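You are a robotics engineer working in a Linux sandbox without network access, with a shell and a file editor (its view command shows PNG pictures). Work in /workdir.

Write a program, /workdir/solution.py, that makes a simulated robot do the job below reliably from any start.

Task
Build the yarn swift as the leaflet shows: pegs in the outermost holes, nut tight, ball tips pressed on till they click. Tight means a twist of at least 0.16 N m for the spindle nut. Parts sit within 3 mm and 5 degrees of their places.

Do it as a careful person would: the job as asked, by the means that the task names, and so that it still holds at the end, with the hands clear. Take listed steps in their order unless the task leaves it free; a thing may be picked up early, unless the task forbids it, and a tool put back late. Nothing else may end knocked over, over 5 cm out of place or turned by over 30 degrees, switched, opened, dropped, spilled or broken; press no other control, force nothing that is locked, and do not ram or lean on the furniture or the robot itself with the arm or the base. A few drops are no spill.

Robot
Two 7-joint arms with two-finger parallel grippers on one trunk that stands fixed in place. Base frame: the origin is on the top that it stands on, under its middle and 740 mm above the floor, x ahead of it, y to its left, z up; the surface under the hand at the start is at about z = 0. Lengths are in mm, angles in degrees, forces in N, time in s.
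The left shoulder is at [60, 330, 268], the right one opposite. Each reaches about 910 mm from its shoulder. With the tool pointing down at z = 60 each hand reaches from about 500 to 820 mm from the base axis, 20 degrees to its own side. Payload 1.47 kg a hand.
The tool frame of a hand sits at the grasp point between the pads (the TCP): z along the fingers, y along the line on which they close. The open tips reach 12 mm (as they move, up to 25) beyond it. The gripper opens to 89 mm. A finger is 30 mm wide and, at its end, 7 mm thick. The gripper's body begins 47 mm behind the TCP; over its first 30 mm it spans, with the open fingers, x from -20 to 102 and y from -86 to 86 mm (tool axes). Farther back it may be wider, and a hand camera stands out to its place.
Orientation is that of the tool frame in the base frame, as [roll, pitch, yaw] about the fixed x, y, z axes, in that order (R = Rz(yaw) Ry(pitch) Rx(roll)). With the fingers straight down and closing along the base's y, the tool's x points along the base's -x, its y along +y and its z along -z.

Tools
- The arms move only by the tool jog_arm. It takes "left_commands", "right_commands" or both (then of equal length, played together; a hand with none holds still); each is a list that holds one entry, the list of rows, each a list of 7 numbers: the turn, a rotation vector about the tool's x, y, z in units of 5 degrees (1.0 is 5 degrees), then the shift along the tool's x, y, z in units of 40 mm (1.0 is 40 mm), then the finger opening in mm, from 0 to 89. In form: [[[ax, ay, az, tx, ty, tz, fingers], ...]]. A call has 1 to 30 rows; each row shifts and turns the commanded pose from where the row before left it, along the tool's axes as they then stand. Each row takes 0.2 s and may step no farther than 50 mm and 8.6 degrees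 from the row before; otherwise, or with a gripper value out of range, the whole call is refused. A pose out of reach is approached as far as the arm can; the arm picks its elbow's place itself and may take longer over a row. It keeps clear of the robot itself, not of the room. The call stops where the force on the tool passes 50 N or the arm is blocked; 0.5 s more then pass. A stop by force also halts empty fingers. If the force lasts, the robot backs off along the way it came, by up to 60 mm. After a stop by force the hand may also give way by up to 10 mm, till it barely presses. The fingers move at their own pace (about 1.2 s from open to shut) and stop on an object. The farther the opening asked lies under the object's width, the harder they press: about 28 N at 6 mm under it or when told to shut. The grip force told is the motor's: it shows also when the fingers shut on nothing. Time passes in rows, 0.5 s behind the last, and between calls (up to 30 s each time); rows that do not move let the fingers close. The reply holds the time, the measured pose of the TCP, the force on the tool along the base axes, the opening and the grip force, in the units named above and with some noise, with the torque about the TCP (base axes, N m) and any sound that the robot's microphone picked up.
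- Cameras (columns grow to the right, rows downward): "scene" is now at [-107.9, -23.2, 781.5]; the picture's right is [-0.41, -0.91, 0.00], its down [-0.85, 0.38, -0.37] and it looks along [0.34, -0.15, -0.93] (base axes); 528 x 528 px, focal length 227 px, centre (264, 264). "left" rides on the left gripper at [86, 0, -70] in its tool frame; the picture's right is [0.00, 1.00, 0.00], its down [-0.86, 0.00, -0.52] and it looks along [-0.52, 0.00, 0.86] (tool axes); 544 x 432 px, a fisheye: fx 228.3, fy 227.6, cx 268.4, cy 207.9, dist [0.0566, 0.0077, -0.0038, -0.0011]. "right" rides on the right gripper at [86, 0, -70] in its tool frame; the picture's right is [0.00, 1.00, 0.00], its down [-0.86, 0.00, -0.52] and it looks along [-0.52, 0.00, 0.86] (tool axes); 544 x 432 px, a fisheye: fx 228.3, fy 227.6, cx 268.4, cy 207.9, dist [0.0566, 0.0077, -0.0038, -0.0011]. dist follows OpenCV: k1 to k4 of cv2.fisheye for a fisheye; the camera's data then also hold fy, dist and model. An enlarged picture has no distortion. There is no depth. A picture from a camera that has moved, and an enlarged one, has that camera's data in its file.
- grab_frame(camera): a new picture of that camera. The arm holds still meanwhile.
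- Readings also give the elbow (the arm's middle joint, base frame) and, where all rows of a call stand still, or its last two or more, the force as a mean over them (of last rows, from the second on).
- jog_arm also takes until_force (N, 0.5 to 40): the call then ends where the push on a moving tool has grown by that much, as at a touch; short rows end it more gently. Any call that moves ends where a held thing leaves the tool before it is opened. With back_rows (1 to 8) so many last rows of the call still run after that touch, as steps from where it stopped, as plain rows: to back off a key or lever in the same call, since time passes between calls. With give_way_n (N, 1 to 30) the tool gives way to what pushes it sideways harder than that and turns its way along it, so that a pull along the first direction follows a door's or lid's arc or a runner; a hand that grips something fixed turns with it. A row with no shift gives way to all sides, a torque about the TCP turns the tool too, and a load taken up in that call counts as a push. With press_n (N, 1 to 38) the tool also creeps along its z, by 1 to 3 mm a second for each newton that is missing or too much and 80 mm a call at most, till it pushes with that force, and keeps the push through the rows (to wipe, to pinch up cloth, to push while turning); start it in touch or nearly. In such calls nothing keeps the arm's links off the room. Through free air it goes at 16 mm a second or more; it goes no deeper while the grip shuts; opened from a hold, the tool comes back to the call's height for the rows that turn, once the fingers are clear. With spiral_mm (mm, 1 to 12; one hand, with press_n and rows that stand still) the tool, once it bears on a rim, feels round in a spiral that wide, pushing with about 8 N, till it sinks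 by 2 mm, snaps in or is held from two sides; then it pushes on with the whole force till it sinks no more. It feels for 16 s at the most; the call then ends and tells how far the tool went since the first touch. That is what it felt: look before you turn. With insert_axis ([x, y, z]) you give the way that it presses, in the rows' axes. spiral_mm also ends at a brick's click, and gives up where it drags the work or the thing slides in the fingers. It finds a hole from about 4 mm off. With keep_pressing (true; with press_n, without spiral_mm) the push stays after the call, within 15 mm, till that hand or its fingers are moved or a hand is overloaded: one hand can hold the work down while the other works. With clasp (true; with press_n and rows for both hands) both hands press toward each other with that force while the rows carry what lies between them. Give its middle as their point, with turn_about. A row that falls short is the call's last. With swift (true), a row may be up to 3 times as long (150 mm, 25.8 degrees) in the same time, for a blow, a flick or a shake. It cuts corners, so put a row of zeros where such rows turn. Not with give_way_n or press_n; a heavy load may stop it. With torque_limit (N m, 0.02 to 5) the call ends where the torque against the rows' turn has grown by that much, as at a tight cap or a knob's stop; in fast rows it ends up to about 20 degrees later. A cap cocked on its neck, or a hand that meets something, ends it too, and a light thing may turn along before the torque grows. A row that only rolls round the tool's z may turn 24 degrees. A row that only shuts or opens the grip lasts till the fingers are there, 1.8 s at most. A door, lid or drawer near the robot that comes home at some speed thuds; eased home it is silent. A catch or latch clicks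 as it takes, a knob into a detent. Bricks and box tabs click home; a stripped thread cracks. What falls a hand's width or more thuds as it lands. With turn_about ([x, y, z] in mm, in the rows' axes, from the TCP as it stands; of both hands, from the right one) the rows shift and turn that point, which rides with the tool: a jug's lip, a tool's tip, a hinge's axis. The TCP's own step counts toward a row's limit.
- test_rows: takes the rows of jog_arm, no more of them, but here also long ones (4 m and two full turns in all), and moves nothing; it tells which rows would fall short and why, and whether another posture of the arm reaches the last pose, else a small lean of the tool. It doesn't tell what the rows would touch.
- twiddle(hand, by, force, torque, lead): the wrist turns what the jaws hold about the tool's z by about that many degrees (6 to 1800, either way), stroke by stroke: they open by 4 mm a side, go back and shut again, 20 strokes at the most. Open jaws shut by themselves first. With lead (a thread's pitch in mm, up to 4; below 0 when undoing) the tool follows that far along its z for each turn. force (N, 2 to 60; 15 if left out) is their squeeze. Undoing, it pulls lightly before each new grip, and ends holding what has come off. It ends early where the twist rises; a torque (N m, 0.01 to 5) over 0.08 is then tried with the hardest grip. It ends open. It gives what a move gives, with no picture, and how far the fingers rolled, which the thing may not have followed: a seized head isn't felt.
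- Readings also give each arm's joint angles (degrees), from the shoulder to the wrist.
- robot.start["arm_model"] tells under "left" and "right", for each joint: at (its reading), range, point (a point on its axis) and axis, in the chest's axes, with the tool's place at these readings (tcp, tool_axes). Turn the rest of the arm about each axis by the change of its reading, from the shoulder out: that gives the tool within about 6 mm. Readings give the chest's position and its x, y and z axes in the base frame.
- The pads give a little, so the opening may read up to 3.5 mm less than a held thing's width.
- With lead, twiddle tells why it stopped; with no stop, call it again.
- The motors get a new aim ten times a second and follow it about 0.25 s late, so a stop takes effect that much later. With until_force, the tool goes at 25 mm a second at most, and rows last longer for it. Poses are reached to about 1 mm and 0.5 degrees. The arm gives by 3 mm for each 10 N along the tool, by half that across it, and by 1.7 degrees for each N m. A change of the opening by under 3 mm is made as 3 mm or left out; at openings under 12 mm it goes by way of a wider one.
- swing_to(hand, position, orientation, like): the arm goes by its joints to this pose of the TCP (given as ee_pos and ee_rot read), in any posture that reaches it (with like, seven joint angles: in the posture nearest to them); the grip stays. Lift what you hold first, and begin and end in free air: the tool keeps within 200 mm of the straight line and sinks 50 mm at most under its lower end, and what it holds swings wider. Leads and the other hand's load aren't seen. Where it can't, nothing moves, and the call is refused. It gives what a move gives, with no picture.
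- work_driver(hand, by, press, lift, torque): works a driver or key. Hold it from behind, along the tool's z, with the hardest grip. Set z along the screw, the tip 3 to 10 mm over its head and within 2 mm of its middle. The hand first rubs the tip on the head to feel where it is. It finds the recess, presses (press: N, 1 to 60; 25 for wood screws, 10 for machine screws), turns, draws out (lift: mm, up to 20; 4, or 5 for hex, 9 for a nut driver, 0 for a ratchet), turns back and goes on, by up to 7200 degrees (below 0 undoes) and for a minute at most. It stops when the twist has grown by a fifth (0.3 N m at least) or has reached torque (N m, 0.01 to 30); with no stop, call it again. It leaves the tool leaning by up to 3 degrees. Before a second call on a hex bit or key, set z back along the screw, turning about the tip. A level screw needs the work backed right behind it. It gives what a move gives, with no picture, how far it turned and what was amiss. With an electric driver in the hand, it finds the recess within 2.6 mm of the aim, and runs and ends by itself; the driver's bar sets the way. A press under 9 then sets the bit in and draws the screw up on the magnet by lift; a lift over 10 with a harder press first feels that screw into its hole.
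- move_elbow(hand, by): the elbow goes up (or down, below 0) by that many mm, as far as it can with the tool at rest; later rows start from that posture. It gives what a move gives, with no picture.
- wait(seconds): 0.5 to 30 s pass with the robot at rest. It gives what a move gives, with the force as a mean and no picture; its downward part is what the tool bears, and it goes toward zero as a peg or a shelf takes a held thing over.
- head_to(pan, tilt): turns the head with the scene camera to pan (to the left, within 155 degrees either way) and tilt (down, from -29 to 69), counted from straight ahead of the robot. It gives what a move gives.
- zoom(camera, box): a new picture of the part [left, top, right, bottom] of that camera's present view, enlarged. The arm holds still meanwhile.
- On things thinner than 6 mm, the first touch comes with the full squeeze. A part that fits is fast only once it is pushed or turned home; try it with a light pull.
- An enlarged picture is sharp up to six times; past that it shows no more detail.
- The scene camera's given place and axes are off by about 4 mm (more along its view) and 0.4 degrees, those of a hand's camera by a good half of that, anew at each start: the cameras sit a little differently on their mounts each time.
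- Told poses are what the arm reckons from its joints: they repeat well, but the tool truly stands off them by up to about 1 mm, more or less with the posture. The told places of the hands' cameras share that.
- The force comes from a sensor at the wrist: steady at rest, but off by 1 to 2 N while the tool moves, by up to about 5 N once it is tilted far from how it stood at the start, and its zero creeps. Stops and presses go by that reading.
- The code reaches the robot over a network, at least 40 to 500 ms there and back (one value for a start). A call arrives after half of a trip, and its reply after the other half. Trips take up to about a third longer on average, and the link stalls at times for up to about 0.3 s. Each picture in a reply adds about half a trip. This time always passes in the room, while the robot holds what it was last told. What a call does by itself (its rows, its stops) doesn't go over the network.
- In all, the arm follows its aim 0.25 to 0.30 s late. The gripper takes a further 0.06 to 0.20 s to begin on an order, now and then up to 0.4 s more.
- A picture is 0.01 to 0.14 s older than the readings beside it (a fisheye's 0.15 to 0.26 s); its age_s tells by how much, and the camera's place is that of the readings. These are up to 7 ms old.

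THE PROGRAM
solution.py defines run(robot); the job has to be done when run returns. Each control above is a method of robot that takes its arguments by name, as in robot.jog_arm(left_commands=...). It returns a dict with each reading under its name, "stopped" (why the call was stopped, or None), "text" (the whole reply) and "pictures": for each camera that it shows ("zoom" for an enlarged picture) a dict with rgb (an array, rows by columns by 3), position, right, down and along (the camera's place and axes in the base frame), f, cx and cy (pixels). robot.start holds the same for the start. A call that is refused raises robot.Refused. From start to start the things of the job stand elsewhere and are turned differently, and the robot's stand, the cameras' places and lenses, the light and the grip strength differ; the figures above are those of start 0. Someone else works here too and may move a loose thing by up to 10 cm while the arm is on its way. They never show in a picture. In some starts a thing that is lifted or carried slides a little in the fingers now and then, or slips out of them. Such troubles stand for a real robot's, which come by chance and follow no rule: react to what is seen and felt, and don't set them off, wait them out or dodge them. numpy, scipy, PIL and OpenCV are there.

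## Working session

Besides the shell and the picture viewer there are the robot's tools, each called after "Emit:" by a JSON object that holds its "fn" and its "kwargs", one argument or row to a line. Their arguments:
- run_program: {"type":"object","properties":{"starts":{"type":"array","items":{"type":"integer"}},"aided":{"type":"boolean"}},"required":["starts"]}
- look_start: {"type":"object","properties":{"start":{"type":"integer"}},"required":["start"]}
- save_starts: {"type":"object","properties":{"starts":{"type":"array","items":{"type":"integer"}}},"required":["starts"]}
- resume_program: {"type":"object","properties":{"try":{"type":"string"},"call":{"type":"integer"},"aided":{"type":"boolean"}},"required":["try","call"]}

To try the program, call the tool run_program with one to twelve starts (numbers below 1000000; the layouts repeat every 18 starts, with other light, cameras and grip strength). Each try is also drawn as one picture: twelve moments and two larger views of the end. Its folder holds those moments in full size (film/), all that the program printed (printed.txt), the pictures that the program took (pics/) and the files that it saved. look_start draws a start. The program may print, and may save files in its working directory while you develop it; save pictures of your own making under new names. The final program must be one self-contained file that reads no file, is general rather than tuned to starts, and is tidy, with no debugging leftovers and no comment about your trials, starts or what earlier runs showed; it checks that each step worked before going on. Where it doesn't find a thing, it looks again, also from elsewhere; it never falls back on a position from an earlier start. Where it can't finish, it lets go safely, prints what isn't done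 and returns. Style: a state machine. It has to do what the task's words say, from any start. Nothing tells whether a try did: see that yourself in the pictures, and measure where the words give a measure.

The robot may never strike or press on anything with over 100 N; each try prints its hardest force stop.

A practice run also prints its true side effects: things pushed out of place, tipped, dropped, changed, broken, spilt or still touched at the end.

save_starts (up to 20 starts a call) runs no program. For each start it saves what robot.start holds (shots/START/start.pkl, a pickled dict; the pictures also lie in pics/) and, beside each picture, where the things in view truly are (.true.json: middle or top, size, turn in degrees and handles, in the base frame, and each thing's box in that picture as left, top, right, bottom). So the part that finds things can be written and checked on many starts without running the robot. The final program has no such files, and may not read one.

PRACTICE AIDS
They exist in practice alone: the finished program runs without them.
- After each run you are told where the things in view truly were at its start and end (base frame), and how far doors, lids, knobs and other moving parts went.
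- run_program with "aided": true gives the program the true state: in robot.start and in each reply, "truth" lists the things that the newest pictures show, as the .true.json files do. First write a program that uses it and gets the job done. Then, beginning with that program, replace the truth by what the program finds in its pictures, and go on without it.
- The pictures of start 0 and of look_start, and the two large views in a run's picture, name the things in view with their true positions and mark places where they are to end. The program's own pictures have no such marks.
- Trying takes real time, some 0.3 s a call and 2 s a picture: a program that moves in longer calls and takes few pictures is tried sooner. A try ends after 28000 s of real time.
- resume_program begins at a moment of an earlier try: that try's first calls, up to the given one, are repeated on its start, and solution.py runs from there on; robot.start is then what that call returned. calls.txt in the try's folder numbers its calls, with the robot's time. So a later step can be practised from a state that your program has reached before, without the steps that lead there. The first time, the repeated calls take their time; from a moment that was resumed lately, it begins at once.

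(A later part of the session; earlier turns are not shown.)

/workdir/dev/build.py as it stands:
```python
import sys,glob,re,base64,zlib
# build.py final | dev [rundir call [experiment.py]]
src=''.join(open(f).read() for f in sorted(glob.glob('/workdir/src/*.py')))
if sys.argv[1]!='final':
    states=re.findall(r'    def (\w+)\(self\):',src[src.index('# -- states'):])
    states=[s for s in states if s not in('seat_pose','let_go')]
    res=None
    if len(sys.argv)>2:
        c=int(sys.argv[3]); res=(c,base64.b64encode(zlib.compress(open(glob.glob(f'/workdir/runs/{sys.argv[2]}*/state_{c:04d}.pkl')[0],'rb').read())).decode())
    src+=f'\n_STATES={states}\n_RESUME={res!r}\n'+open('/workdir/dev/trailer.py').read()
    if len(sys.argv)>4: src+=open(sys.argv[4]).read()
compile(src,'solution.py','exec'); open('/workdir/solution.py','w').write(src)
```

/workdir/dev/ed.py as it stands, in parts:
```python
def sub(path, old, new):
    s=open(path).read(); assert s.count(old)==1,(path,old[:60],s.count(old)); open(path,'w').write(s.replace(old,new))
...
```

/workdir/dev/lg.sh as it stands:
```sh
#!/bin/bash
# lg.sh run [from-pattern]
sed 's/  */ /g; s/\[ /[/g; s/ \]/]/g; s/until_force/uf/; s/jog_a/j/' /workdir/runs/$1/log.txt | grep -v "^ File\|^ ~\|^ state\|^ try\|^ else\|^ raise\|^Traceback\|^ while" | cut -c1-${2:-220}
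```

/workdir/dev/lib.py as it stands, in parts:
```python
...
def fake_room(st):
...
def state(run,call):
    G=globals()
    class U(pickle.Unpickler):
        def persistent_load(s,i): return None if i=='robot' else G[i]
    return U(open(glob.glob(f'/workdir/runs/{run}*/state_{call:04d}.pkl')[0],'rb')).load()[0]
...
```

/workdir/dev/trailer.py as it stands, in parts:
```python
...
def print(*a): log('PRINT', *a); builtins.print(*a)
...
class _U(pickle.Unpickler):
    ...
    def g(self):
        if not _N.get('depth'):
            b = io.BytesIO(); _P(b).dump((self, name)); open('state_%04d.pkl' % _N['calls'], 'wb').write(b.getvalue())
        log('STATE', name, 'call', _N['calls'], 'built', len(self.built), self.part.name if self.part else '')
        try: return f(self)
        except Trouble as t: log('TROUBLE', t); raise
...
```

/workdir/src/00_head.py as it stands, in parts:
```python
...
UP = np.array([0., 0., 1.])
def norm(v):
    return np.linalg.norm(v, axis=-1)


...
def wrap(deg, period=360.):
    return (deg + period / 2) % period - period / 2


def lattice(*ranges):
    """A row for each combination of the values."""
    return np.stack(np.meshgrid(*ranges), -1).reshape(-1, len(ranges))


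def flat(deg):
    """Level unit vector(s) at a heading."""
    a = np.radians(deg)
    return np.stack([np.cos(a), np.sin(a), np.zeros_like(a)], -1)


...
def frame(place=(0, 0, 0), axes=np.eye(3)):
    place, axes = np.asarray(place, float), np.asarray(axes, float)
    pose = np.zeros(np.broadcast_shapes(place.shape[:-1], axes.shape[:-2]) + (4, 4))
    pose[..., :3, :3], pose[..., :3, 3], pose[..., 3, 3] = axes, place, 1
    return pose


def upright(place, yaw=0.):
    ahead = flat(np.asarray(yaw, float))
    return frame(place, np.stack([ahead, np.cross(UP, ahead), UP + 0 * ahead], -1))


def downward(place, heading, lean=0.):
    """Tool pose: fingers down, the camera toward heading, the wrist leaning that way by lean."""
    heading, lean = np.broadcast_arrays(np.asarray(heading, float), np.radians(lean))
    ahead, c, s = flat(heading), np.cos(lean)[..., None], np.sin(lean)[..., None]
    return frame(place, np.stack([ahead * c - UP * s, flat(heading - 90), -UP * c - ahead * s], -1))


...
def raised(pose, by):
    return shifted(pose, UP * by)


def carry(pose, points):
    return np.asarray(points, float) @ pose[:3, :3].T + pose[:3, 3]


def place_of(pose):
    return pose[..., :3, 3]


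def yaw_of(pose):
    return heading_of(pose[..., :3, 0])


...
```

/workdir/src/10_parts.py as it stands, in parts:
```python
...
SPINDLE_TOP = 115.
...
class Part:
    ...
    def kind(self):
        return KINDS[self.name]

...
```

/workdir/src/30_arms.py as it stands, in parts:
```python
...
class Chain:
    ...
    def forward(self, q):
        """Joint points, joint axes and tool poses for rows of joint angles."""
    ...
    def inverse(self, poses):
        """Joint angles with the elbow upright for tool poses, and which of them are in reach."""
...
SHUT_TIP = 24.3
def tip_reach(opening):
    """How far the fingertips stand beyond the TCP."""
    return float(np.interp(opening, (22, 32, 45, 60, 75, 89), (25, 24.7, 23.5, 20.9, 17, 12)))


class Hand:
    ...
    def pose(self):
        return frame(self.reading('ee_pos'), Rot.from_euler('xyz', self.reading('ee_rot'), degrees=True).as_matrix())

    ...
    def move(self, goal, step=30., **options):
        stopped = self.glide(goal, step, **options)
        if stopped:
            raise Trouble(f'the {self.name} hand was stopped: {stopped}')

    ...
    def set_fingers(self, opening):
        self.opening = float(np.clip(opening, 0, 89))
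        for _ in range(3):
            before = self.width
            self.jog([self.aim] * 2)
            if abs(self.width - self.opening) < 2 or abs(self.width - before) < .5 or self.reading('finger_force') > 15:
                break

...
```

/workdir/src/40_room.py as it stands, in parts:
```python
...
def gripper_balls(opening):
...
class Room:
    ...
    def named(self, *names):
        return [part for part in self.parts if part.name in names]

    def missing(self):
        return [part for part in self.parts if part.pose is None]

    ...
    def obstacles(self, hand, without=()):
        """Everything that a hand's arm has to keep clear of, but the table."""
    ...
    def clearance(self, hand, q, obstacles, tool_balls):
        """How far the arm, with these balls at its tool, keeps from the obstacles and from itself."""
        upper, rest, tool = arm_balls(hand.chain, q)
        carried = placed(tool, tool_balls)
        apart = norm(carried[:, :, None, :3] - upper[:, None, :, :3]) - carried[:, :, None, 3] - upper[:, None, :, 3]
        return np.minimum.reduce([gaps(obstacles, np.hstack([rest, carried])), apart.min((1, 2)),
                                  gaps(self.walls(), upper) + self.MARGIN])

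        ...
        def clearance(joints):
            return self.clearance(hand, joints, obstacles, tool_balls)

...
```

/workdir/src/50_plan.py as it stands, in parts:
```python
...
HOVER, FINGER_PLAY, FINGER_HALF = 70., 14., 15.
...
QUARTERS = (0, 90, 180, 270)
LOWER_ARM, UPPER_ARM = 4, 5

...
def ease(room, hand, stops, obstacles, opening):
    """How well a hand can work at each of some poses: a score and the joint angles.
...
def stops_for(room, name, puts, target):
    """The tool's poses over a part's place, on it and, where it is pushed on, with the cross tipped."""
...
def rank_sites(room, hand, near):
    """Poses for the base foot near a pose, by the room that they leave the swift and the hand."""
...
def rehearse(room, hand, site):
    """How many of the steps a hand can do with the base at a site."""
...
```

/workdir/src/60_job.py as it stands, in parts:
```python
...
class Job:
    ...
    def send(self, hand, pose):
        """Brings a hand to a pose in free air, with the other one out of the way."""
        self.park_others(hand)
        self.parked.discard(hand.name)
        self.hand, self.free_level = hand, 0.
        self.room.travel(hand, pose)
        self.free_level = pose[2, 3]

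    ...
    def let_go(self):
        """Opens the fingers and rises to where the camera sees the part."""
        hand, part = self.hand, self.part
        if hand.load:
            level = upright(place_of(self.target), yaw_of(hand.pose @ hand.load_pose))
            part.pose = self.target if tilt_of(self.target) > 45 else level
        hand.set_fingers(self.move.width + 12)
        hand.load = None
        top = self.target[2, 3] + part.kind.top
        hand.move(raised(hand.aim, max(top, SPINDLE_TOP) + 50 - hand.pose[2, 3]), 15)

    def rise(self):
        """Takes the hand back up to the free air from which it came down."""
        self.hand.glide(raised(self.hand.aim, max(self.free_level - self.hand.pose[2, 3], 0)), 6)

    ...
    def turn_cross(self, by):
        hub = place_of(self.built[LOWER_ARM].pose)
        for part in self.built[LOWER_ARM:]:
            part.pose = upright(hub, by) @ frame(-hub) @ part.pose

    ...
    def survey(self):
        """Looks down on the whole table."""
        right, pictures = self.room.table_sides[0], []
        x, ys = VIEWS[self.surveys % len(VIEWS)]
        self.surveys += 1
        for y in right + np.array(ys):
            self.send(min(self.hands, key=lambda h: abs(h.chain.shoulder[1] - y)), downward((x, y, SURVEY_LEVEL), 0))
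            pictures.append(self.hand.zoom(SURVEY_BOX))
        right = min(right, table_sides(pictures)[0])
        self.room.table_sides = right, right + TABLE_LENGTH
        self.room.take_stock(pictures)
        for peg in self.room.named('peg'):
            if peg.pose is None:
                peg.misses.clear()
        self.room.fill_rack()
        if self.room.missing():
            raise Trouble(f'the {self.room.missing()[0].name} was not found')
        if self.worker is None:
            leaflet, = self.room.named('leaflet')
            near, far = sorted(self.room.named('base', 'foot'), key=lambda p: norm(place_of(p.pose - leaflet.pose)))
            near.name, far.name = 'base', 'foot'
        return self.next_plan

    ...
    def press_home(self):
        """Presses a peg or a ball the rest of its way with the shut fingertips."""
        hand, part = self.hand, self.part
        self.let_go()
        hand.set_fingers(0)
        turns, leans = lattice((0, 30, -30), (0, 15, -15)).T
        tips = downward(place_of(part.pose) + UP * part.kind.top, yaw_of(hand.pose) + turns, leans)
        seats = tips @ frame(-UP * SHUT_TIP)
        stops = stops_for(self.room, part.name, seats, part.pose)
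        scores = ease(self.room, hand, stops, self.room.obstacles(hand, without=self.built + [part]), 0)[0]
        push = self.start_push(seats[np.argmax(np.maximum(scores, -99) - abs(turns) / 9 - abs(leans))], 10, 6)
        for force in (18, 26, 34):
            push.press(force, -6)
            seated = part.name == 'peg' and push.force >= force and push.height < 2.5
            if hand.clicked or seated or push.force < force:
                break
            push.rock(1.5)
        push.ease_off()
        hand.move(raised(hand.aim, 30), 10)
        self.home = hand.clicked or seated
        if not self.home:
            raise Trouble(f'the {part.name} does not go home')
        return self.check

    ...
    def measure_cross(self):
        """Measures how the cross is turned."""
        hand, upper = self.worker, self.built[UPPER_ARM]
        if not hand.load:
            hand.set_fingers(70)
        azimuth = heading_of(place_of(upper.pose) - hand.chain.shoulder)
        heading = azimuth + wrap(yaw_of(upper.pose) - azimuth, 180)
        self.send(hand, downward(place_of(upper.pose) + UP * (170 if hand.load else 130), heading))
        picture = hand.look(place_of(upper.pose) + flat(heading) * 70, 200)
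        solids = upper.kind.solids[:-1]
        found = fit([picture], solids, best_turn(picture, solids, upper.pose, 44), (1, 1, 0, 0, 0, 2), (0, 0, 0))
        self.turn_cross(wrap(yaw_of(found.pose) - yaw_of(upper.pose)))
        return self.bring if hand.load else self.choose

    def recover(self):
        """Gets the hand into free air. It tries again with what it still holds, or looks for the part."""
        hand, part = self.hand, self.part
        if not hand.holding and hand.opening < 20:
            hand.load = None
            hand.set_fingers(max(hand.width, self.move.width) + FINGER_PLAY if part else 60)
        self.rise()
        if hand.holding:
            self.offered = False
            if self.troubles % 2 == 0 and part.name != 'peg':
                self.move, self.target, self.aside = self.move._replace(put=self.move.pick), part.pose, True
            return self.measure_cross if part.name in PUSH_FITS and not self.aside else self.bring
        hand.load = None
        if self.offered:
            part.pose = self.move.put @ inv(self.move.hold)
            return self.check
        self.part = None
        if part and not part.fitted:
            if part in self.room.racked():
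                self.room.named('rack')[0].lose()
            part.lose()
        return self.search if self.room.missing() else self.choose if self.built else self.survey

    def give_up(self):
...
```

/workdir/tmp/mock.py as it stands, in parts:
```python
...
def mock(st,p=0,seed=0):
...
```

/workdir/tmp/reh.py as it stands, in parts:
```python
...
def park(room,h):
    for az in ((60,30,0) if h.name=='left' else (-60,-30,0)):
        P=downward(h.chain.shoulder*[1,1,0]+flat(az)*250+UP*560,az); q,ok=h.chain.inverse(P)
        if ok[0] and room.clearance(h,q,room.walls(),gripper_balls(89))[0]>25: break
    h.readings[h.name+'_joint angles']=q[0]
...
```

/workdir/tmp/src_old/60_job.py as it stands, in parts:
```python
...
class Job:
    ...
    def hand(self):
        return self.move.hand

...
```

```bash
cd /workdir && dev/lg.sh 035_start21 150 | awk '/STATE press_home/{p=5} p>0{p--; if(p==0)print}' ; cat > tmp/q3.py <<'E'
exec(open('/workdir/dev/lib.py').read())
job=state('035',781); hand,part,room=job.hand,job.part,job.room
ch=hand.chain
for q4 in (160,165,170,173,177,181):
    p,a,t=ch.forward(np.array([[0,0,0,q4,0,90,0.]])); print(q4,norm(p[0,4]-ch.shoulder))
for span in (100,110,120,130,140):
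  for lean in (0,6):
    P=frame(ch.shoulder*[1,1,0]+flat(-46)*span+UP*177.5)
    tips = downward(place_of(P) + UP * 24, -46+np.array([0,30,60.]), lean)
    seats = tips @ frame(-UP * SHUT_TIP)
    s=stops_for(room,'ball',seats,P)[2]
    q,ok=ch.inverse(s); p,a,t=ch.forward(q)
    obs=room.obstacles(hand, without=job.built + [part])
    print(span,lean,ok,q[:,3],'wrist',norm(p[:,4]-ch.shoulder),'err',norm(place_of(t-s)),'gap',room.clearance(hand,q,obs,gripper_balls(0)))
E
python3 tmp/q3.py
```

```text
 402 755s j l 1 [436.9 223.7 233.1] [179.8 0. 13.8] F [0.1 0.2 0.5] T [-2 3 1] w 0.0 23.3
 463 832s j l 1 [160.7 513.6 233.6] [179.9 0.1 104.] F [0.4 0.6 0.4] T [-9 5 1] w 0.0 22.5
 519 905s j l 1 [444.6 505.5 233.] [-179.8 -0.1 58.] F [0.7 0.6 0.1] T [-9 10 0] w 0.0 22.3
 573 973s j l 1 [160.6 221.8 231.8] [-179.8 15.1 -61.6] F [0.8 0.7 0.] T [-10 11 4] w 0.0 23.1
 625 1038s j l 1 [435.8 222.2 246.3] [-179.8 0.1 29.6] F [0.4 0.9 0.2] T [-15 7 1] w 0.0 22.8
 675 1102s j l 1 [164.1 511.8 246.3] [179.9 0. 75.1] F [0.2 0.7 -0.3] T [-11 2 1] w 0.0 22.0
 726 1170s j l 1 [446. 504. 246.7] [-179.9 0.1 86.6] F [0.2 0.8 -0.5] T [-13 4 0] w 0.0 20.5
 785 1254s j l 1 [159.4 226.3 245.3] [-180. 15. -49.] F [0.8 0.8 -0.3] T [-12 12 3] w 0.0 22.6
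160 242.45533637247763
165 216.7102843253013
170 190.78103691597218
173 175.1977455003349
177 154.4835608123401
181 133.98581404815465
100 0 [False False False] [170.32 170.32 170.32] wrist [189.14 189.14 189.14] err [112.33 112.31 112.3 ] gap [ 1.83 -0.25 -0.11]
100 6 [False False False] [169.34 170.   170.81] wrist [194.22 190.77 186.58] err [ 9.84  6.92 61.36] gap [-21.19 -21.3  -20.26]
110 0 [False False False] [171.21 171.21 171.21] wrist [184.51 184.51 184.51] err [61.65 61.63 61.63] gap [-16.   -20.92 -21.24]
110 6 [False False False] [168.66 169.33 170.46] wrist [197.74 194.25 188.41] err [2.95 2.41 3.15] gap [-11.99 -10.49 -15.26]
120 0 [False False False] [170.59 170.59 170.59] wrist [187.73 187.73 187.73] err [3.5  3.48 3.47] gap [-14.37  -7.47  -7.6 ]
120 6 [False False  True] [167.83 168.53 169.74] wrist [202.07 198.43 192.11] err [1.07 0.93 0.32] gap [-1.3   0.36 -3.56]
130 0 [False False False] [169.86 169.86 169.86] wrist [191.53 191.53 191.53] err [1.24 1.26 1.27] gap [-2.55  2.89  4.96]
130 6 [ True  True  True] [166.87 167.6  168.91] wrist [207.02 203.24 196.45] err [0.43 0.38 0.29] gap [ 9.74 11.28  7.53]
140 0 [False False False] [169.04 169.04 169.04] wrist [195.76 195.76 195.76] err [0.91 0.93 0.94] gap [ 8.59 13.62 15.93]
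140 6 [ True  True  True] [165.81 166.57 167.96] wrist [212.53 208.61 201.39] err [0.17 0.17 0.15] gap [20.92 22.27 18.62]
```

```bash
cd /workdir && cat tmp/reh.py; cat tmp/mock.py; cat tmp/dry.py; cat dev/ed.py
```

```text
exec(open('dev/lib.py').read())
def park(room,h):
    for az in ((60,30,0) if h.name=='left' else (-60,-30,0)):
        P=downward(h.chain.shoulder*[1,1,0]+flat(az)*250+UP*560,az); q,ok=h.chain.inverse(P)
        if ok[0] and room.clearance(h,q,room.walls(),gripper_balls(89))[0]>25: break
    h.readings[h.name+'_joint angles']=q[0]
for st in map(int,sys.argv[1:]):
  room=fake_room(st); base=room.named('base')[0]
  for h in room.hands: park(room,h)
  hand=min(room.hands,key=lambda h:norm(h.chain.shoulder-place_of(base.pose))); s=''; t=time.time()
  for site in islice(rank_sites(room,hand,base.pose),8):
    n=rehearse(room,hand,site); s+=f' {n}'
    if n==16: break
  print(st,s,place_of(site)[:2].round(),'%.0f'%yaw_of(site),'%.0fs'%(time.time()-t),flush=True)
# kinematic stand-in for the robot, to shake out slips of the pen; injects random troubles
exec(open('dev/lib.py').read())
import traceback,random
class Mock:
    class Refused(Exception): pass
    def __init__(s,st,p): s.start=pickle.load(open(f'shots/{st}/start.pkl','rb')); s.r={k:v for k,v in s.start.items() if k!='pictures'}; s.p=p; s.n=0
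    def set(s,n,P,q=None):
        h=s.H[n]; s.r[n+'_ee_pos']=place_of(P); s.r[n+'_ee_rot']=Rot.from_matrix(P[:3,:3]).as_euler('xyz',degrees=True)
        if q is None:
            q,ok=h.chain.inverse(P); q=q[0]
            if not ok[0]: print('   out of reach',n,place_of(P).round(),q.round(),traceback.extract_stack()[-6].name,traceback.extract_stack()[-5].name)
        s.r[n+'_joint angles']=q
    def out(s,stopped=None,**k): s.n+=1; return dict(s.r,stopped=stopped,text='',**k)
    def swing_to(s,hand,position,orientation,like): s.set(hand,frame(position,Rot.from_euler('xyz',orientation,degrees=True).as_matrix()),np.array(like)); return s.out()
    def jog_arm(s,left_commands=None,right_commands=None,**o):
        n='left' if left_commands else 'right'; rows=np.array((left_commands or right_commands)[0]); assert 1<=len(rows)<=30
        P=s.H[n].aim
        for r in rows:
            assert norm(r[3:6])*40<=50 and norm(r[:3])*5<=8.6,r
            P=P@nudge([*(r[3:6]*40),*(r[:3]*5)])
        s.set(n,P); w=rows[-1,6]; j=s.job; who=[f.name for f in traceback.extract_stack()]
        if w>0: s.r[n+'_width'],s.r[n+'_finger_force']=w,0
        elif 'close_on_part' in who: s.r[n+'_width'],s.r[n+'_finger_force']=j.move.width-1,26
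        elif s.r[n+'_finger_force']<1 or s.H[n].load and random.random()<s.p/10: s.r[n+'_width'],s.r[n+'_finger_force']=0,20
        if 'tighten' in who: s.r[n+'_ft_torque']=[0,0,s.r[n+'_ft_torque'][2]+.05]
        return s.out()
    def twiddle(s,hand,**k): s.set(hand,s.job.move.put); s.r[hand+'_width'],s.r[hand+'_finger_force']=38,0; return s.out('tight')
    def zoom(s,camera,box):
        T=s.H[camera].pose@s.H[camera].eye
        return s.out(pictures={'zoom':dict(rgb=np.zeros((8,8,3)),position=place_of(T),right=T[:3,0],down=T[:3,1],along=T[:3,2],f=900,cx=272,cy=272)})
def mock(st,p=0,seed=0):
    global fit_rest,fit,shows,fit_mount,best_turn,sight,table_sides
    random.seed(seed); truth=fake_room(st); m=Mock(st,p); job=Job.__new__(Job)
    table_sides=lambda pics:truth.table_sides
    job.__init__(m); m.H={h.name:h for h in job.hands}; m.job=job
    fit=lambda pics,sol,g,*a:Fit(g,.9 if random.random()>p else .1,[]); fit_mount=lambda a,b,g:(np.eye(4),g); best_turn=lambda a,b,g,c:g
    def fit_rest(pic,part):
        if part.fallen or getattr(part,'tossed',0)==len(part.misses): return Fit(part.pose,.9,[])
        part.tossed=len(part.misses); t=random.choice(RESTS[part.name]); print('   tossed',part.name,t)
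        return Fit(part.ground@upright((0,0,0),random.uniform(0,360)*(not part.kind.length))@resting(part.name,t),.9,[])
    def shows(pic,sol,pose): return .9 if not isinstance(sol[0],Notch) or job.part.name in('base','lower arm') else .1
    def sight(pic,kind,n,strict): return [Sighting(.9,q.pose) for q in truth.parts if q.kind.patch==kind!='peg']+[Sighting(.9,upright((random.uniform(100,450),random.uniform(-500,400),0),random.uniform(0,360)))]*(kind=='peg')
    f=Push.__dict__.get('_f',Push.follow); Push._f=f
    def follow(s,poses):
        f(s,poses); s.force=max(0,(12-s.lead[2])*.9); s.height=max(s.lead[2]*1.0,0); s.drift=[0,0]
        if job.part.name=='ball' and s.force>12: s.hand.clicked=True
    Push.follow=follow
    job.run(job.survey); print(st,seed,'built',len(job.built),'calls',m.n,flush=True)
if __name__=='__main__':
    for a in sys.argv[2:]: mock(int(a),float(sys.argv[1]),int(a))
# dry.py <-|step|stepF> <seeds> [layouts]: planning only; the part of that step is displaced (F: and falls over)
exec(open('dev/lib.py').read())
import builtins
def swing(s,goal,joints):
    s.readings[s.name+'_joint angles']=joints; s.readings[s.name+'_ee_pos']=place_of(goal); s.readings[s.name+'_ee_rot']=Rot.from_matrix(goal[:3,:3]).as_euler('xyz',degrees=True); s.aim=goal
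Hand.swing=swing
def setw(h,w): h.readings[h.name+'_width']=w; h.opening=w
def dry(st,seed,move=None,fall=False,keep=None):
    rng=np.random.default_rng([seed,st,move or 0])
    room=fake_room(st); job=Job.__new__(Job); Job.__init__(job,room.hands[0].robot); job.hands=room.hands; job.room=room; job.hand=room.hands[0]
    notes=[]; t=time.time(); moved=move is None
    job.plan_site(); tmax=0; worst=99
    while len(job.built)<16:
        t1=time.time()
        try:
            job.choices=0
            job.choose(); tmax=max(tmax,time.time()-t1); h=job.move.hand; p=job.part; worst=min(worst,job.move.score)
            job.send(h,raised(job.move.pick,HOVER)); setw(h,job.move.width+14)
            if not moved and len(job.built)==move:
                moved=True
                for k in range(500):
                    if fall:
                        c=(place_of(p.pose)+(place_of(job.target)-place_of(p.pose))*max(rng.uniform(-.5,1),0))*[1,1,0]
                        P=upright(c+flat(rng.uniform(0,360))*rng.uniform(0,80),yaw_of(p.pose)+rng.choice([90,-90])+rng.uniform(-30,30) if p.kind.length else rng.uniform(0,360))@resting(p.name,rng.choice([r for r in RESTS[p.name] if r]))
                    else: P=upright(place_of(p.pose)+flat(rng.uniform(0,360))*rng.uniform(40,100),yaw_of(p.pose)+rng.uniform(-15,15))
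                    b=placed(P,part_balls(p.name))
                    if gaps(MAST+room.columns()+room.shapes(q for q in room.parts if q is not p),b)>(3 if fall else 12) and b[:,0].min()>0 and b[:,1].min()>room.table_sides[0]+30 and b[:,1].max()<room.table_sides[1]-30:
                        p.lose(); p.pose=P; notes.append(f'moved {p.name} to {place_of(P)[:2].round()} tilt {tilt_of(P):.0f}'); break
                if p.name=='base': job.plan_site()
                continue
            h.load,h.load_pose=p,inv(job.move.hold); setw(h,job.move.width)
            job.send(h,raised(job.move.put,rise_over(p.name,job.target)))
            h.load=None; p.pose=job.move.put@inv(job.move.hold)
            if job.aside and p.name in RESTS: p.pose=p.ground@resting(p.name,min(RESTS[p.name],key=lambda r:abs(r-tilt_of(p.pose))))
            top=job.target[2,3]+p.kind.top; G=raised(job.move.put,max(top,SPINDLE_TOP)+50-job.move.put[2,3]); swing(h,G,h.chain.inverse(G)[0][0])
            if job.aside:
                notes.append(f'relay {p.name}{len(job.built)} {h.name[0]} {place_of(p.pose)[:2].round()} {tilt_of(p.pose):.0f}')
                if not job.built: job.plan_site()
            else:
                p.pose=job.target; p.fitted=True; job.built.append(p)
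                if fall and moved and all(q.fitted for q in room.parts if q.misses): break
            if len(notes)>12: raise Trouble('loop')
        except Trouble as e:
            notes.append(f'FAIL {len(job.built)} {e}')
            if keep is not None: keep.append(topview(room,text=f'{st} {seed} {e}'[:40]))
            break
    print(st,seed,job.worker.name[0],'%.0fs max %.1f worst %.0f'%(time.time()-t,tmax,worst),*notes,sep=' | ',flush=True)
    return job
if __name__=='__main__':
    a=sys.argv[1]; mv=None if a=='-' else int(a.rstrip('F')); keep=[]
    for st in (map(int,sys.argv[3:]) if len(sys.argv)>3 else range(18)):
        for seed in range(int(sys.argv[2])): dry(st,seed,mv,a.endswith('F'),keep)
    if keep: sheet(keep[:12],3,620,f'/workdir/tmp/fail_{a}.png')
def sub(path, old, new):
    s=open(path).read(); assert s.count(old)==1,(path,old[:60],s.count(old)); open(path,'w').write(s.replace(old,new))
def between(path,a,b,new):
    s=open(path).read(); i=s.index(a); j=s.index(b,i); open(path,'w').write(s[:i]+new+s[j:])
H,P,V,A,R,L,J=[f'/workdir/src/{n}.py' for n in '00_head 10_parts 20_vision 30_arms 40_room 50_plan 60_job'.split()]
```

```bash
cd /workdir && cp -r src tmp/src_035 && python3 - <<'E'
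exec(open('/workdir/dev/ed.py').read())
sub(L,"LOWER_ARM, UPPER_ARM = 4, 5","LOWER_ARM, UPPER_ARM, NUT = 4, 5, 7")
sub(J,"""        self.turn_cross(wrap(yaw_of(found.pose) - yaw_of(upper.pose)))
        return self.bring if hand.load else self.choose
""","""        self.turn_cross(wrap(yaw_of(found.pose) - yaw_of(upper.pose)))
        return self.bring if hand.load else self.square_cross

    def square_cross(self):
        \"\"\"If the cross has turned away from the plan, leads it back with the fingers astride one of its arms.\"\"\"
        hand, upper = self.worker, self.built[UPPER_ARM]
        hub, turn = place_of(upper.pose), wrap(yaw_of(self.site) - yaw_of(upper.pose), 90)
        if abs(turn) < 3:
            return self.choose
        opening = upper.kind.width + FINGER_PLAY
        starts = upright(hub, yaw_of(upper.pose) + np.array(QUARTERS)) @ downward((100, 0, 4 + tip_reach(opening)), 180)
        ends = upright(hub, turn) @ frame(-hub) @ starts
        obstacles = self.room.obstacles(hand, without=self.built[:NUT])
        best = ease(self.room, hand, [starts, ends, raised(starts, HOVER)], obstacles, opening)[0].argmax()
        self.send(hand, raised(starts[best], HOVER))
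        hand.set_fingers(opening)
        hand.move(starts[best], 6, until_force=5)
        hand.set_fingers(upper.kind.width + 2)
        hand.move(ends[best], 2)
        hand.set_fingers(opening)
        self.rise()
        self.turn_cross(turn)
        return self.choose
""")
sub(J,"""        return self.search if self.room.missing() else self.choose if self.built else self.survey
""","""        if self.room.missing():
            return self.search
        return self.measure_cross if len(self.built) > NUT else self.choose if self.built else self.survey
""")
sub(J,"""        top = self.target[2, 3] + part.kind.top
        hand.move(raised(hand.aim, max(top, SPINDLE_TOP) + 50 - hand.pose[2, 3]), 15)
""","""        level = self.free_level if self.aside else max(self.target[2, 3] + part.kind.top, SPINDLE_TOP) + 50
        hand.move(raised(hand.aim, level - hand.pose[2, 3]), 15)
""")
sub(J,"lattice((0, 30, -30), (0, 15, -15)).T","lattice((0, 30, -30), (0, 6, -6)).T")
E
cat > tmp/reh2.py <<'E'
exec(open('dev/lib.py').read())
exec(open('tmp/reh.py').read().split('\n',1)[1].split('for st in')[0])
for st in map(int,sys.argv[1:]):
  room=fake_room(st); base=room.named('base')[0]
  for h in room.hands: park(room,h)
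  hand=min(room.hands,key=lambda h:norm(h.chain.shoulder-place_of(base.pose))); s=''; t=time.time(); k=0
  for site in islice(rank_sites(room,hand,base.pose),8):
    n=rehearse(room,hand,site)
    sp=[min(norm((carry(site,flat(y+d)*200)-hand.chain.shoulder)[:2]) for y in QUARTERS) for d in (0,-4)]
    s+=f' | {n} span {sp[0]:.0f}/{sp[1]:.0f}'; k+=n==16
    if k==2: break
  print(st,s,flush=True)
E
(python3 tmp/reh2.py 0 1 2 3 4 5 6 7 8 > tmp/o1 &  python3 tmp/reh2.py 9 10 11 12 13 14 15 16 17 > tmp/o2; wait); cat tmp/o1 tmp/o2
```

```text
0  | 16 span 158/144 | 16 span 158/144
1  | 16 span 157/143 | 16 span 157/143
2  | 16 span 146/132 | 16 span 146/132
3  | 16 span 168/154 | 16 span 168/154
4  | 16 span 150/136 | 16 span 150/136
5  | 16 span 156/161 | 16 span 188/174
6  | 16 span 156/143 | 16 span 156/143
7  | 16 span 163/152 | 16 span 163/152
8  | 16 span 159/146 | 16 span 159/146
9  | 16 span 168/154 | 16 span 168/154
10  | 16 span 147/160 | 16 span 147/160
11  | 16 span 154/141 | 16 span 154/141
12  | 16 span 137/144 | 16 span 136/148
13  | 16 span 150/163 | 16 span 152/154
14  | 16 span 150/155 | 16 span 153/166
15  | 16 span 160/152 | 16 span 160/152
16  | 16 span 164/150 | 16 span 164/150
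17  | 16 span 141/155 | 16 span 145/153
```

```bash
cd /workdir && python3 - <<'E'
exec(open('/workdir/dev/ed.py').read())
sub(J,"lattice((0, 30, -30), (0, 6, -6)).T","lattice((0, 30, -30), (6, 0, -6)).T")
sub(J,"np.argmax(np.maximum(scores, -99) - abs(turns) / 9 - abs(leans))","np.argmax(scores - abs(turns) / 9 - abs(leans))")
sub('/workdir/tmp/mock.py',"best_turn=lambda a,b,g,c:g","best_turn=lambda a,b,g,c:g@upright((0,0,0),random.uniform(-20,5))")
E
(python3 tmp/mock.py 0 0 12 17 > tmp/o1 2>&1 &  python3 tmp/mock.py 0.08 3 2 10 > tmp/o2 2>&1; wait); cat tmp/o1 tmp/o2; awk 'length>120' src/*.py; python3 dev/build.py dev
```

```text
The yarn swift is built.
0 0 built 16 calls 584
The yarn swift is built.
12 12 built 16 calls 602
The yarn swift is built.
17 17 built 16 calls 630
the lower arm is not in the fingers as it was taken
the peg has left the fingers
the peg is not where it was seen
the peg cannot be brought to its place
the peg cannot be brought to its place
the peg cannot be brought to its place
the peg cannot be brought to its place
the peg cannot be brought to its place
the peg cannot be brought to its place
the peg cannot be brought to its place
the peg cannot be brought to its place
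the peg cannot be brought to its place
the peg cannot be brought to its place
Not done: peg, ball, ball, ball, ball
3 3 built 11 calls 528
the washer is not where it was seen
the upper arm is not in its place
the washer is not where it was seen
the place for the nut is not where it was
the peg is not in the fingers as it was taken
the ball is not in the fingers as it was taken
the place for the ball is not where it was
   tossed ball 180
The yarn swift is built.
2 2 built 16 calls 725
the base has left the fingers
   tossed base 90
the foot is not in the fingers as it was taken
the washer is not where it was seen
the upper arm is not in the fingers as it was taken
the nut is not where it was seen
   tossed nut 180
the left hand has no free way to [ 344. -186.   96.]
   tossed nut 180
the left hand has no free way to [ 344. -186.   96.]
   tossed nut 90
the left hand has no free way to [ 344. -186.   96.]
   tossed nut 90
the left hand has no free way to [ 344. -186.   96.]
   tossed nut 180
Not done: nut, peg, peg, peg, peg, ball, ball, ball, ball
10 10 built 7 calls 497
```

Emit:
{"fn": "run_program", "kwargs": {
  "starts": [36,43,44,45,50,51,48,49,42,38,39,53]
}}

```text
start 36: the program ran to its end; ended at 1400 s after 701 calls; force stops 0; side effects: none; picture: runs/036_start36/film.png
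truly, at the start (base frame, mm): 
truly, at the end (base frame, mm): swift base middle [292.0, -229.0, 58.0], turned -27.0 degrees; cross foot middle [292.0, -229.0, 11.0], turned 63.0 degrees; spacer column middle [292.0, -230.0, 42.0], turned -67.0 degrees; bearing ring middle [293.0, -229.0, 92.0], turned -3.0 degrees; swift arm middle [292.0, -229.0, 79.0], turned -28.0 degrees; swift arm middle [293.0, -229.0, 79.0], turned 62.0 degrees; yarn peg middle [199.0, -406.0, 130.0], turned -45.0 degrees; yarn peg middle [386.0, -53.0, 130.0], turned 15.0 degrees; yarn peg middle [116.0, -135.0, 130.0], turned 30.0 degrees; yarn peg middle [468.0, -324.0, 130.0], turned -59.0 degrees; spindle nut middle [292.0, -229.0, 105.0], turned 130.0 degrees; ball tip middle [199.0, -406.0, 190.0], turned 53.0 degrees; ball tip middle [116.0, -135.0, 190.0], turned 169.0 degrees; ball tip middle [386.0, -53.0, 189.0], turned 119.0 degrees; ball tip middle [468.0, -324.0, 189.0], turned 36.0 degrees
the right arm was stopped: stopped (right hand): the held thing left the tool; the commanded pose is now the measured one
The yarn swift is built.

start 43: the program ran to its end; ended at 1186 s after 777 calls; force stops 0; side effects: none; picture: runs/036_start43/film.png
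truly, at the start (base frame, mm): 
truly, at the end (base frame, mm): swift base middle [280.0, -283.0, 58.0], turned -28.0 degrees; cross foot middle [279.0, -283.0, 11.0], turned 62.0 degrees; spacer column middle [279.0, -283.0, 42.0], turned -50.0 degrees; bearing ring middle [280.0, -283.0, 92.0], turned 26.0 degrees; swift arm middle [280.0, -283.0, 79.0], turned -36.0 degrees; swift arm middle [280.0, -283.0, 79.0], turned 54.0 degrees; yarn peg middle [118.0, -167.0, 130.0], turned 85.0 degrees; yarn peg middle [163.0, -444.0, 130.0], turned -50.0 degrees; yarn peg middle [397.0, -121.0, 130.0], turned 10.0 degrees; yarn peg middle [442.0, -399.0, 130.0], turned 9.0 degrees; spindle nut middle [280.0, -283.0, 105.0], turned 68.0 degrees; ball tip middle [163.0, -445.0, 190.0], turned 52.0 degrees; ball tip middle [118.0, -167.0, 190.0], turned 133.0 degrees; ball tip middle [397.0, -121.0, 189.0], turned 127.0 degrees; ball tip middle [442.0, -399.0, 189.0], turned 21.0 degrees
the right hand was stopped: stopped in row 6 (right hand): the held thing left the tool; the commanded pose is now the measured one
the right arm was stopped: stopped (right hand): the held thing left the tool; the commanded pose is now the measured one
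the fingers did not close on the ball
The yarn swift is built.

start 44: the program ran to its end; ended at 1358 s after 702 calls; force stops 0; side effects: none; picture: runs/036_start44/film.png
truly, at the start (base frame, mm): 
truly, at the end (base frame, mm): swift base middle [292.0, 330.0, 58.0], turned -136.0 degrees; cross foot middle [291.0, 330.0, 11.0], turned -46.0 degrees; spacer column middle [291.0, 330.0, 42.0], turned -62.0 degrees; bearing ring middle [292.0, 329.0, 92.0], turned -28.0 degrees; bearing ring middle [292.0, 330.0, 66.0], turned -38.0 degrees; swift arm middle [292.0, 330.0, 79.0], turned 46.0 degrees; swift arm middle [292.0, 330.0, 79.0], turned -44.0 degrees; yarn peg middle [152.0, 187.0, 130.0], turned -75.0 degrees; yarn peg middle [149.0, 469.0, 130.0], turned 32.0 degrees; yarn peg middle [435.0, 191.0, 130.0], turned -44.0 degrees; yarn peg middle [432.0, 472.0, 130.0], turned -14.0 degrees; spindle nut middle [292.0, 330.0, 105.0], turned 50.0 degrees; ball tip middle [435.0, 191.0, 189.0], turned 73.0 degrees; ball tip middle [149.0, 469.0, 189.0], turned 111.0 degrees; ball tip middle [153.0, 188.0, 189.0], turned -18.0 degrees; ball tip middle [432.0, 472.0, 189.0], turned 61.0 degrees
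The yarn swift is built.

start 45: the program ran to its end; ended at 346 s after 215 calls; force stops 0; side effects: none; picture: runs/036_start45/film.png
truly, at the start (base frame, mm): 
truly, at the end (base frame, mm): swift base middle [303.0, 341.0, 58.0], turned -135.0 degrees; cross foot middle [303.0, 341.0, 11.0], turned -45.0 degrees; spacer column middle [304.0, 342.0, 42.0], turned -60.0 degrees; bearing ring middle [333.0, 115.0, 4.0], turned -17.0 degrees; swift arm middle [303.0, 342.0, 79.0], turned 45.0 degrees; swift arm middle [304.0, 342.0, 79.0], turned -45.0 degrees; yarn peg middle [168.0, 97.0, 64.0], turned -100.0 degrees; yarn peg middle [222.0, 87.0, 64.0], turned -100.0 degrees; yarn peg middle [276.0, 78.0, 64.0], turned -100.0 degrees; yarn peg middle [330.0, 68.0, 64.0], turned -100.0 degrees; spindle nut middle [196.0, -42.0, 8.0], turned -10.0 degrees; ball tip middle [112.0, -87.0, 12.0], turned -6.0 degrees; ball tip middle [88.0, -35.0, 12.0], turned -6.0 degrees; ball tip middle [149.0, -41.0, 12.0], turned -6.0 degrees; ball tip middle [312.0, -123.0, 12.0], turned 36.0 degrees
the left arm was stopped: stopped (left hand): the held thing left the tool; the commanded pose is now the measured one
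the washer cannot be brought to its place
the washer cannot be brought to its place
the washer cannot be brought to its place
the washer cannot be brought to its place
the washer cannot be brought to its place
the washer cannot be brought to its place
the washer cannot be brought to its place
the washer cannot be brought to its place
the washer cannot be brought to its place
Not done: washer, nut, peg, peg, peg, peg, ball, ball, ball, ball

start 50: the program ran to its end; ended at 1304 s after 700 calls; force stops 0; side effects: none; picture: runs/036_start50/film.png
truly, at the start (base frame, mm): 
truly, at the end (base frame, mm): swift base middle [302.0, 296.0, 58.0], turned -136.0 degrees; cross foot middle [302.0, 296.0, 11.0], turned 134.0 degrees; spacer column middle [301.0, 296.0, 42.0], turned -30.0 degrees; bearing ring middle [302.0, 295.0, 92.0], turned -39.0 degrees; bearing ring middle [302.0, 296.0, 66.0], turned -55.0 degrees; swift arm middle [302.0, 296.0, 79.0], turned 46.0 degrees; swift arm middle [302.0, 296.0, 79.0], turned -43.0 degrees; yarn peg middle [448.0, 159.0, 130.0], turned -32.0 degrees; yarn peg middle [157.0, 432.0, 130.0], turned 30.0 degrees; yarn peg middle [440.0, 440.0, 130.0], turned -13.0 degrees; yarn peg middle [165.0, 151.0, 130.0], turned -89.0 degrees; spindle nut middle [302.0, 296.0, 105.0], turned 84.0 degrees; ball tip middle [157.0, 433.0, 189.0], turned 145.0 degrees; ball tip middle [439.0, 439.0, 190.0], turned 116.0 degrees; ball tip middle [447.0, 160.0, 189.0], turned 52.0 degrees; ball tip middle [165.0, 151.0, 189.0], turned -30.0 degrees
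The yarn swift is built.

start 51: the program ran to its end; ended at 1447 s after 720 calls; force stops 0; side effects: none; picture: runs/036_start51/film.png
truly, at the start (base frame, mm): 
truly, at the end (base frame, mm): swift base middle [274.0, -386.0, 58.0], turned -62.0 degrees; cross foot middle [273.0, -386.0, 11.0], turned 28.0 degrees; spacer column middle [273.0, -387.0, 42.0], turned -33.0 degrees; bearing ring middle [274.0, -386.0, 92.0], turned 6.0 degrees; bearing ring middle [274.0, -386.0, 66.0], turned -48.0 degrees; swift arm middle [274.0, -386.0, 79.0], turned -67.0 degrees; swift arm middle [274.0, -387.0, 79.0], turned 23.0 degrees; yarn peg middle [90.0, -465.0, 130.0], turned -96.0 degrees; yarn peg middle [458.0, -309.0, 130.0], turned -22.0 degrees; yarn peg middle [196.0, -203.0, 130.0], turned 6.0 degrees; yarn peg middle [352.0, -570.0, 130.0], turned -83.0 degrees; spindle nut middle [274.0, -386.0, 105.0], turned 95.0 degrees; ball tip middle [89.0, -465.0, 190.0], turned 34.0 degrees; ball tip middle [458.0, -309.0, 189.0], turned 73.0 degrees; ball tip middle [352.0, -570.0, 189.0], turned 34.0 degrees; ball tip middle [196.0, -203.0, 189.0], turned 45.0 degrees
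the washer did not go down to its place
the washer did not go down to its place
The yarn swift is built.

start 48: the program ran to its end; ended at 233 s after 111 calls; force stops 0; side effects: none; picture: runs/036_start48/film.png
truly, at the start (base frame, mm): 
truly, at the end (base frame, mm): 
the base is not where it was seen
the base is not where it was seen
the base is not where it was seen
the base is not where it was seen
the base is not where it was seen
Not done: base, foot, spacer, washer, lower arm, upper arm, washer, nut, peg, peg, peg, peg, ball, ball, ball, ball

start 49: the program ran to its end; ended at 1572 s after 908 calls; force stops 0; side effects: none; picture: runs/036_start49/film.png
truly, at the start (base frame, mm): 
truly, at the end (base frame, mm): swift base middle [263.0, 247.0, 58.0], turned -70.0 degrees; cross foot middle [262.0, 247.0, 11.0], turned 20.0 degrees; spacer column middle [262.0, 247.0, 42.0], turned -67.0 degrees; bearing ring middle [263.0, 247.0, 92.0], turned 120.0 degrees; bearing ring middle [262.0, 247.0, 66.0], turned -7.0 degrees; swift arm middle [263.0, 247.0, 79.0], turned -68.0 degrees; swift arm middle [263.0, 246.0, 79.0], turned 22.0 degrees; yarn peg middle [77.0, 172.0, 130.0], turned -82.0 degrees; yarn peg middle [448.0, 320.0, 130.0], turned -12.0 degrees; yarn peg middle [190.0, 433.0, 130.0], turned 21.0 degrees; yarn peg middle [336.0, 61.0, 130.0], turned -82.0 degrees; spindle nut middle [263.0, 247.0, 105.0], turned 33.0 degrees; ball tip middle [448.0, 320.0, 189.0], turned 106.0 degrees; ball tip middle [190.0, 433.0, 189.0], turned 108.0 degrees; ball tip middle [336.0, 62.0, 190.0], turned 10.0 degrees; ball tip middle [77.0, 172.0, 189.0], turned -76.0 degrees
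the left arm was stopped: stopped (left hand): the held thing left the tool; the commanded pose is now the measured one
the place for the peg is not where it was
the ball does not go home
the ball is not in its place
the ball is not where it was seen
The yarn swift is built.

start 42: the program ran to its end; ended at 1297 s after 739 calls; force stops 0; side effects: none; picture: runs/036_start42/film.png
truly, at the start (base frame, mm): 
truly, at the end (base frame, mm): swift base middle [270.0, -291.0, 58.0], turned -128.0 degrees; cross foot middle [269.0, -291.0, 11.0], turned -38.0 degrees; spacer column middle [270.0, -291.0, 42.0], turned -52.0 degrees; bearing ring middle [270.0, -292.0, 92.0], turned 3.0 degrees; swift arm middle [270.0, -291.0, 79.0], turned 50.0 degrees; swift arm middle [270.0, -291.0, 79.0], turned -41.0 degrees; yarn peg middle [118.0, -161.0, 130.0], turned 50.0 degrees; yarn peg middle [422.0, -421.0, 130.0], turned -100.0 degrees; yarn peg middle [141.0, -443.0, 130.0], turned -100.0 degrees; yarn peg middle [400.0, -139.0, 130.0], turned -26.0 degrees; spindle nut middle [270.0, -291.0, 105.0], turned 58.0 degrees; ball tip middle [141.0, -443.0, 190.0], turned 25.0 degrees; ball tip middle [422.0, -421.0, 189.0], turned 50.0 degrees; ball tip middle [118.0, -161.0, 190.0], turned 131.0 degrees; ball tip middle [400.0, -139.0, 189.0], turned 76.0 degrees
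the right hand was stopped: stopped in row 6 (right hand): the held thing left the tool; the commanded pose is now the measured one
the foot is not in the fingers as it was taken
the right hand was stopped: stopped in row 6 (right hand): the force on the tool changed by as much as was asked; the commanded pose now lies on the row's line, as far along as the tool got
The yarn swift is built.

start 38: the program ran to its end; ended at 1281 s after 836 calls; force stops 0; side effects: none; picture: runs/036_start38/film.png
truly, at the start (base frame, mm): 
truly, at the end (base frame, mm): swift base middle [301.0, -267.0, 58.0], turned -130.0 degrees; cross foot middle [301.0, -267.0, 11.0], turned -40.0 degrees; spacer column middle [301.0, -267.0, 42.0], turned -15.0 degrees; bearing ring middle [301.0, -267.0, 66.0], turned 15.0 degrees; bearing ring middle [302.0, -268.0, 92.0], turned -31.0 degrees; swift arm middle [302.0, -267.0, 79.0], turned 48.0 degrees; swift arm middle [302.0, -267.0, 79.0], turned -42.0 degrees; yarn peg middle [450.0, -401.0, 130.0], turned -28.0 degrees; yarn peg middle [154.0, -133.0, 130.0], turned 46.0 degrees; yarn peg middle [168.0, -416.0, 130.0], turned -73.0 degrees; yarn peg middle [435.0, -119.0, 130.0], turned -12.0 degrees; spindle nut middle [301.0, -267.0, 105.0], turned 109.0 degrees; ball tip middle [168.0, -416.0, 190.0], turned 62.0 degrees; ball tip middle [435.0, -120.0, 190.0], turned 86.0 degrees; ball tip middle [450.0, -401.0, 189.0], turned 72.0 degrees; ball tip middle [154.0, -133.0, 189.0], turned 52.0 degrees
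the ball does not go home
the ball is not in its place
The yarn swift is built.

start 39: the program ran to its end; ended at 1227 s after 730 calls; force stops 0; side effects: none; picture: runs/036_start39/film.png
truly, at the start (base frame, mm): 
truly, at the end (base frame, mm): swift base middle [297.0, 363.0, 58.0], turned -40.0 degrees; cross foot middle [297.0, 363.0, 11.0], turned 50.0 degrees; spacer column middle [297.0, 363.0, 42.0], turned -39.0 degrees; bearing ring middle [298.0, 364.0, 92.0], turned -86.0 degrees; swift arm middle [298.0, 364.0, 79.0], turned -35.0 degrees; swift arm middle [298.0, 363.0, 79.0], turned 55.0 degrees; yarn peg middle [461.0, 249.0, 130.0], turned -4.0 degrees; yarn peg middle [412.0, 527.0, 130.0], turned 23.0 degrees; yarn peg middle [184.0, 200.0, 130.0], turned -66.0 degrees; yarn peg middle [134.0, 478.0, 130.0], turned 39.0 degrees; spindle nut middle [297.0, 363.0, 105.0], turned 29.0 degrees; ball tip middle [412.0, 527.0, 189.0], turned 91.0 degrees; ball tip middle [184.0, 200.0, 189.0], turned -13.0 degrees; ball tip middle [134.0, 479.0, 190.0], turned 159.0 degrees; ball tip middle [461.0, 249.0, 189.0], turned 63.0 degrees
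the left hand was stopped: stopped in row 4 (left hand): the held thing left the tool; the commanded pose is now the measured one
The yarn swift is built.

start 53: the program ran to its end; ended at 1368 s after 870 calls; force stops 0; side effects: none; picture: runs/036_start53/film.png
truly, at the start (base frame, mm): 
truly, at the end (base frame, mm): swift base middle [302.0, 208.0, 58.0], turned -58.0 degrees; cross foot middle [301.0, 208.0, 11.0], turned 32.0 degrees; spacer column middle [301.0, 208.0, 42.0], turned -82.0 degrees; bearing ring middle [302.0, 208.0, 92.0], turned 134.0 degrees; bearing ring middle [301.0, 208.0, 66.0], turned -52.0 degrees; swift arm middle [302.0, 207.0, 79.0], turned -61.0 degrees; swift arm middle [302.0, 207.0, 79.0], turned 29.0 degrees; yarn peg middle [206.0, 382.0, 130.0], turned 29.0 degrees; yarn peg middle [398.0, 34.0, 130.0], turned -46.0 degrees; yarn peg middle [477.0, 304.0, 130.0], turned -2.0 degrees; yarn peg middle [127.0, 111.0, 130.0], turned -77.0 degrees; spindle nut middle [302.0, 208.0, 105.0], turned 144.0 degrees; ball tip middle [206.0, 382.0, 189.0], turned 132.0 degrees; ball tip middle [127.0, 111.0, 189.0], turned 28.0 degrees; ball tip middle [397.0, 36.0, 190.0], turned 60.0 degrees; ball tip middle [477.0, 304.0, 189.0], turned 52.0 degrees
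the left arm was stopped: stopped (left hand): the held thing left the tool; the commanded pose is now the measured one
the left arm was stopped: stopped (left hand): the held thing left the tool; the commanded pose is now the measured one
The yarn swift is built.
```

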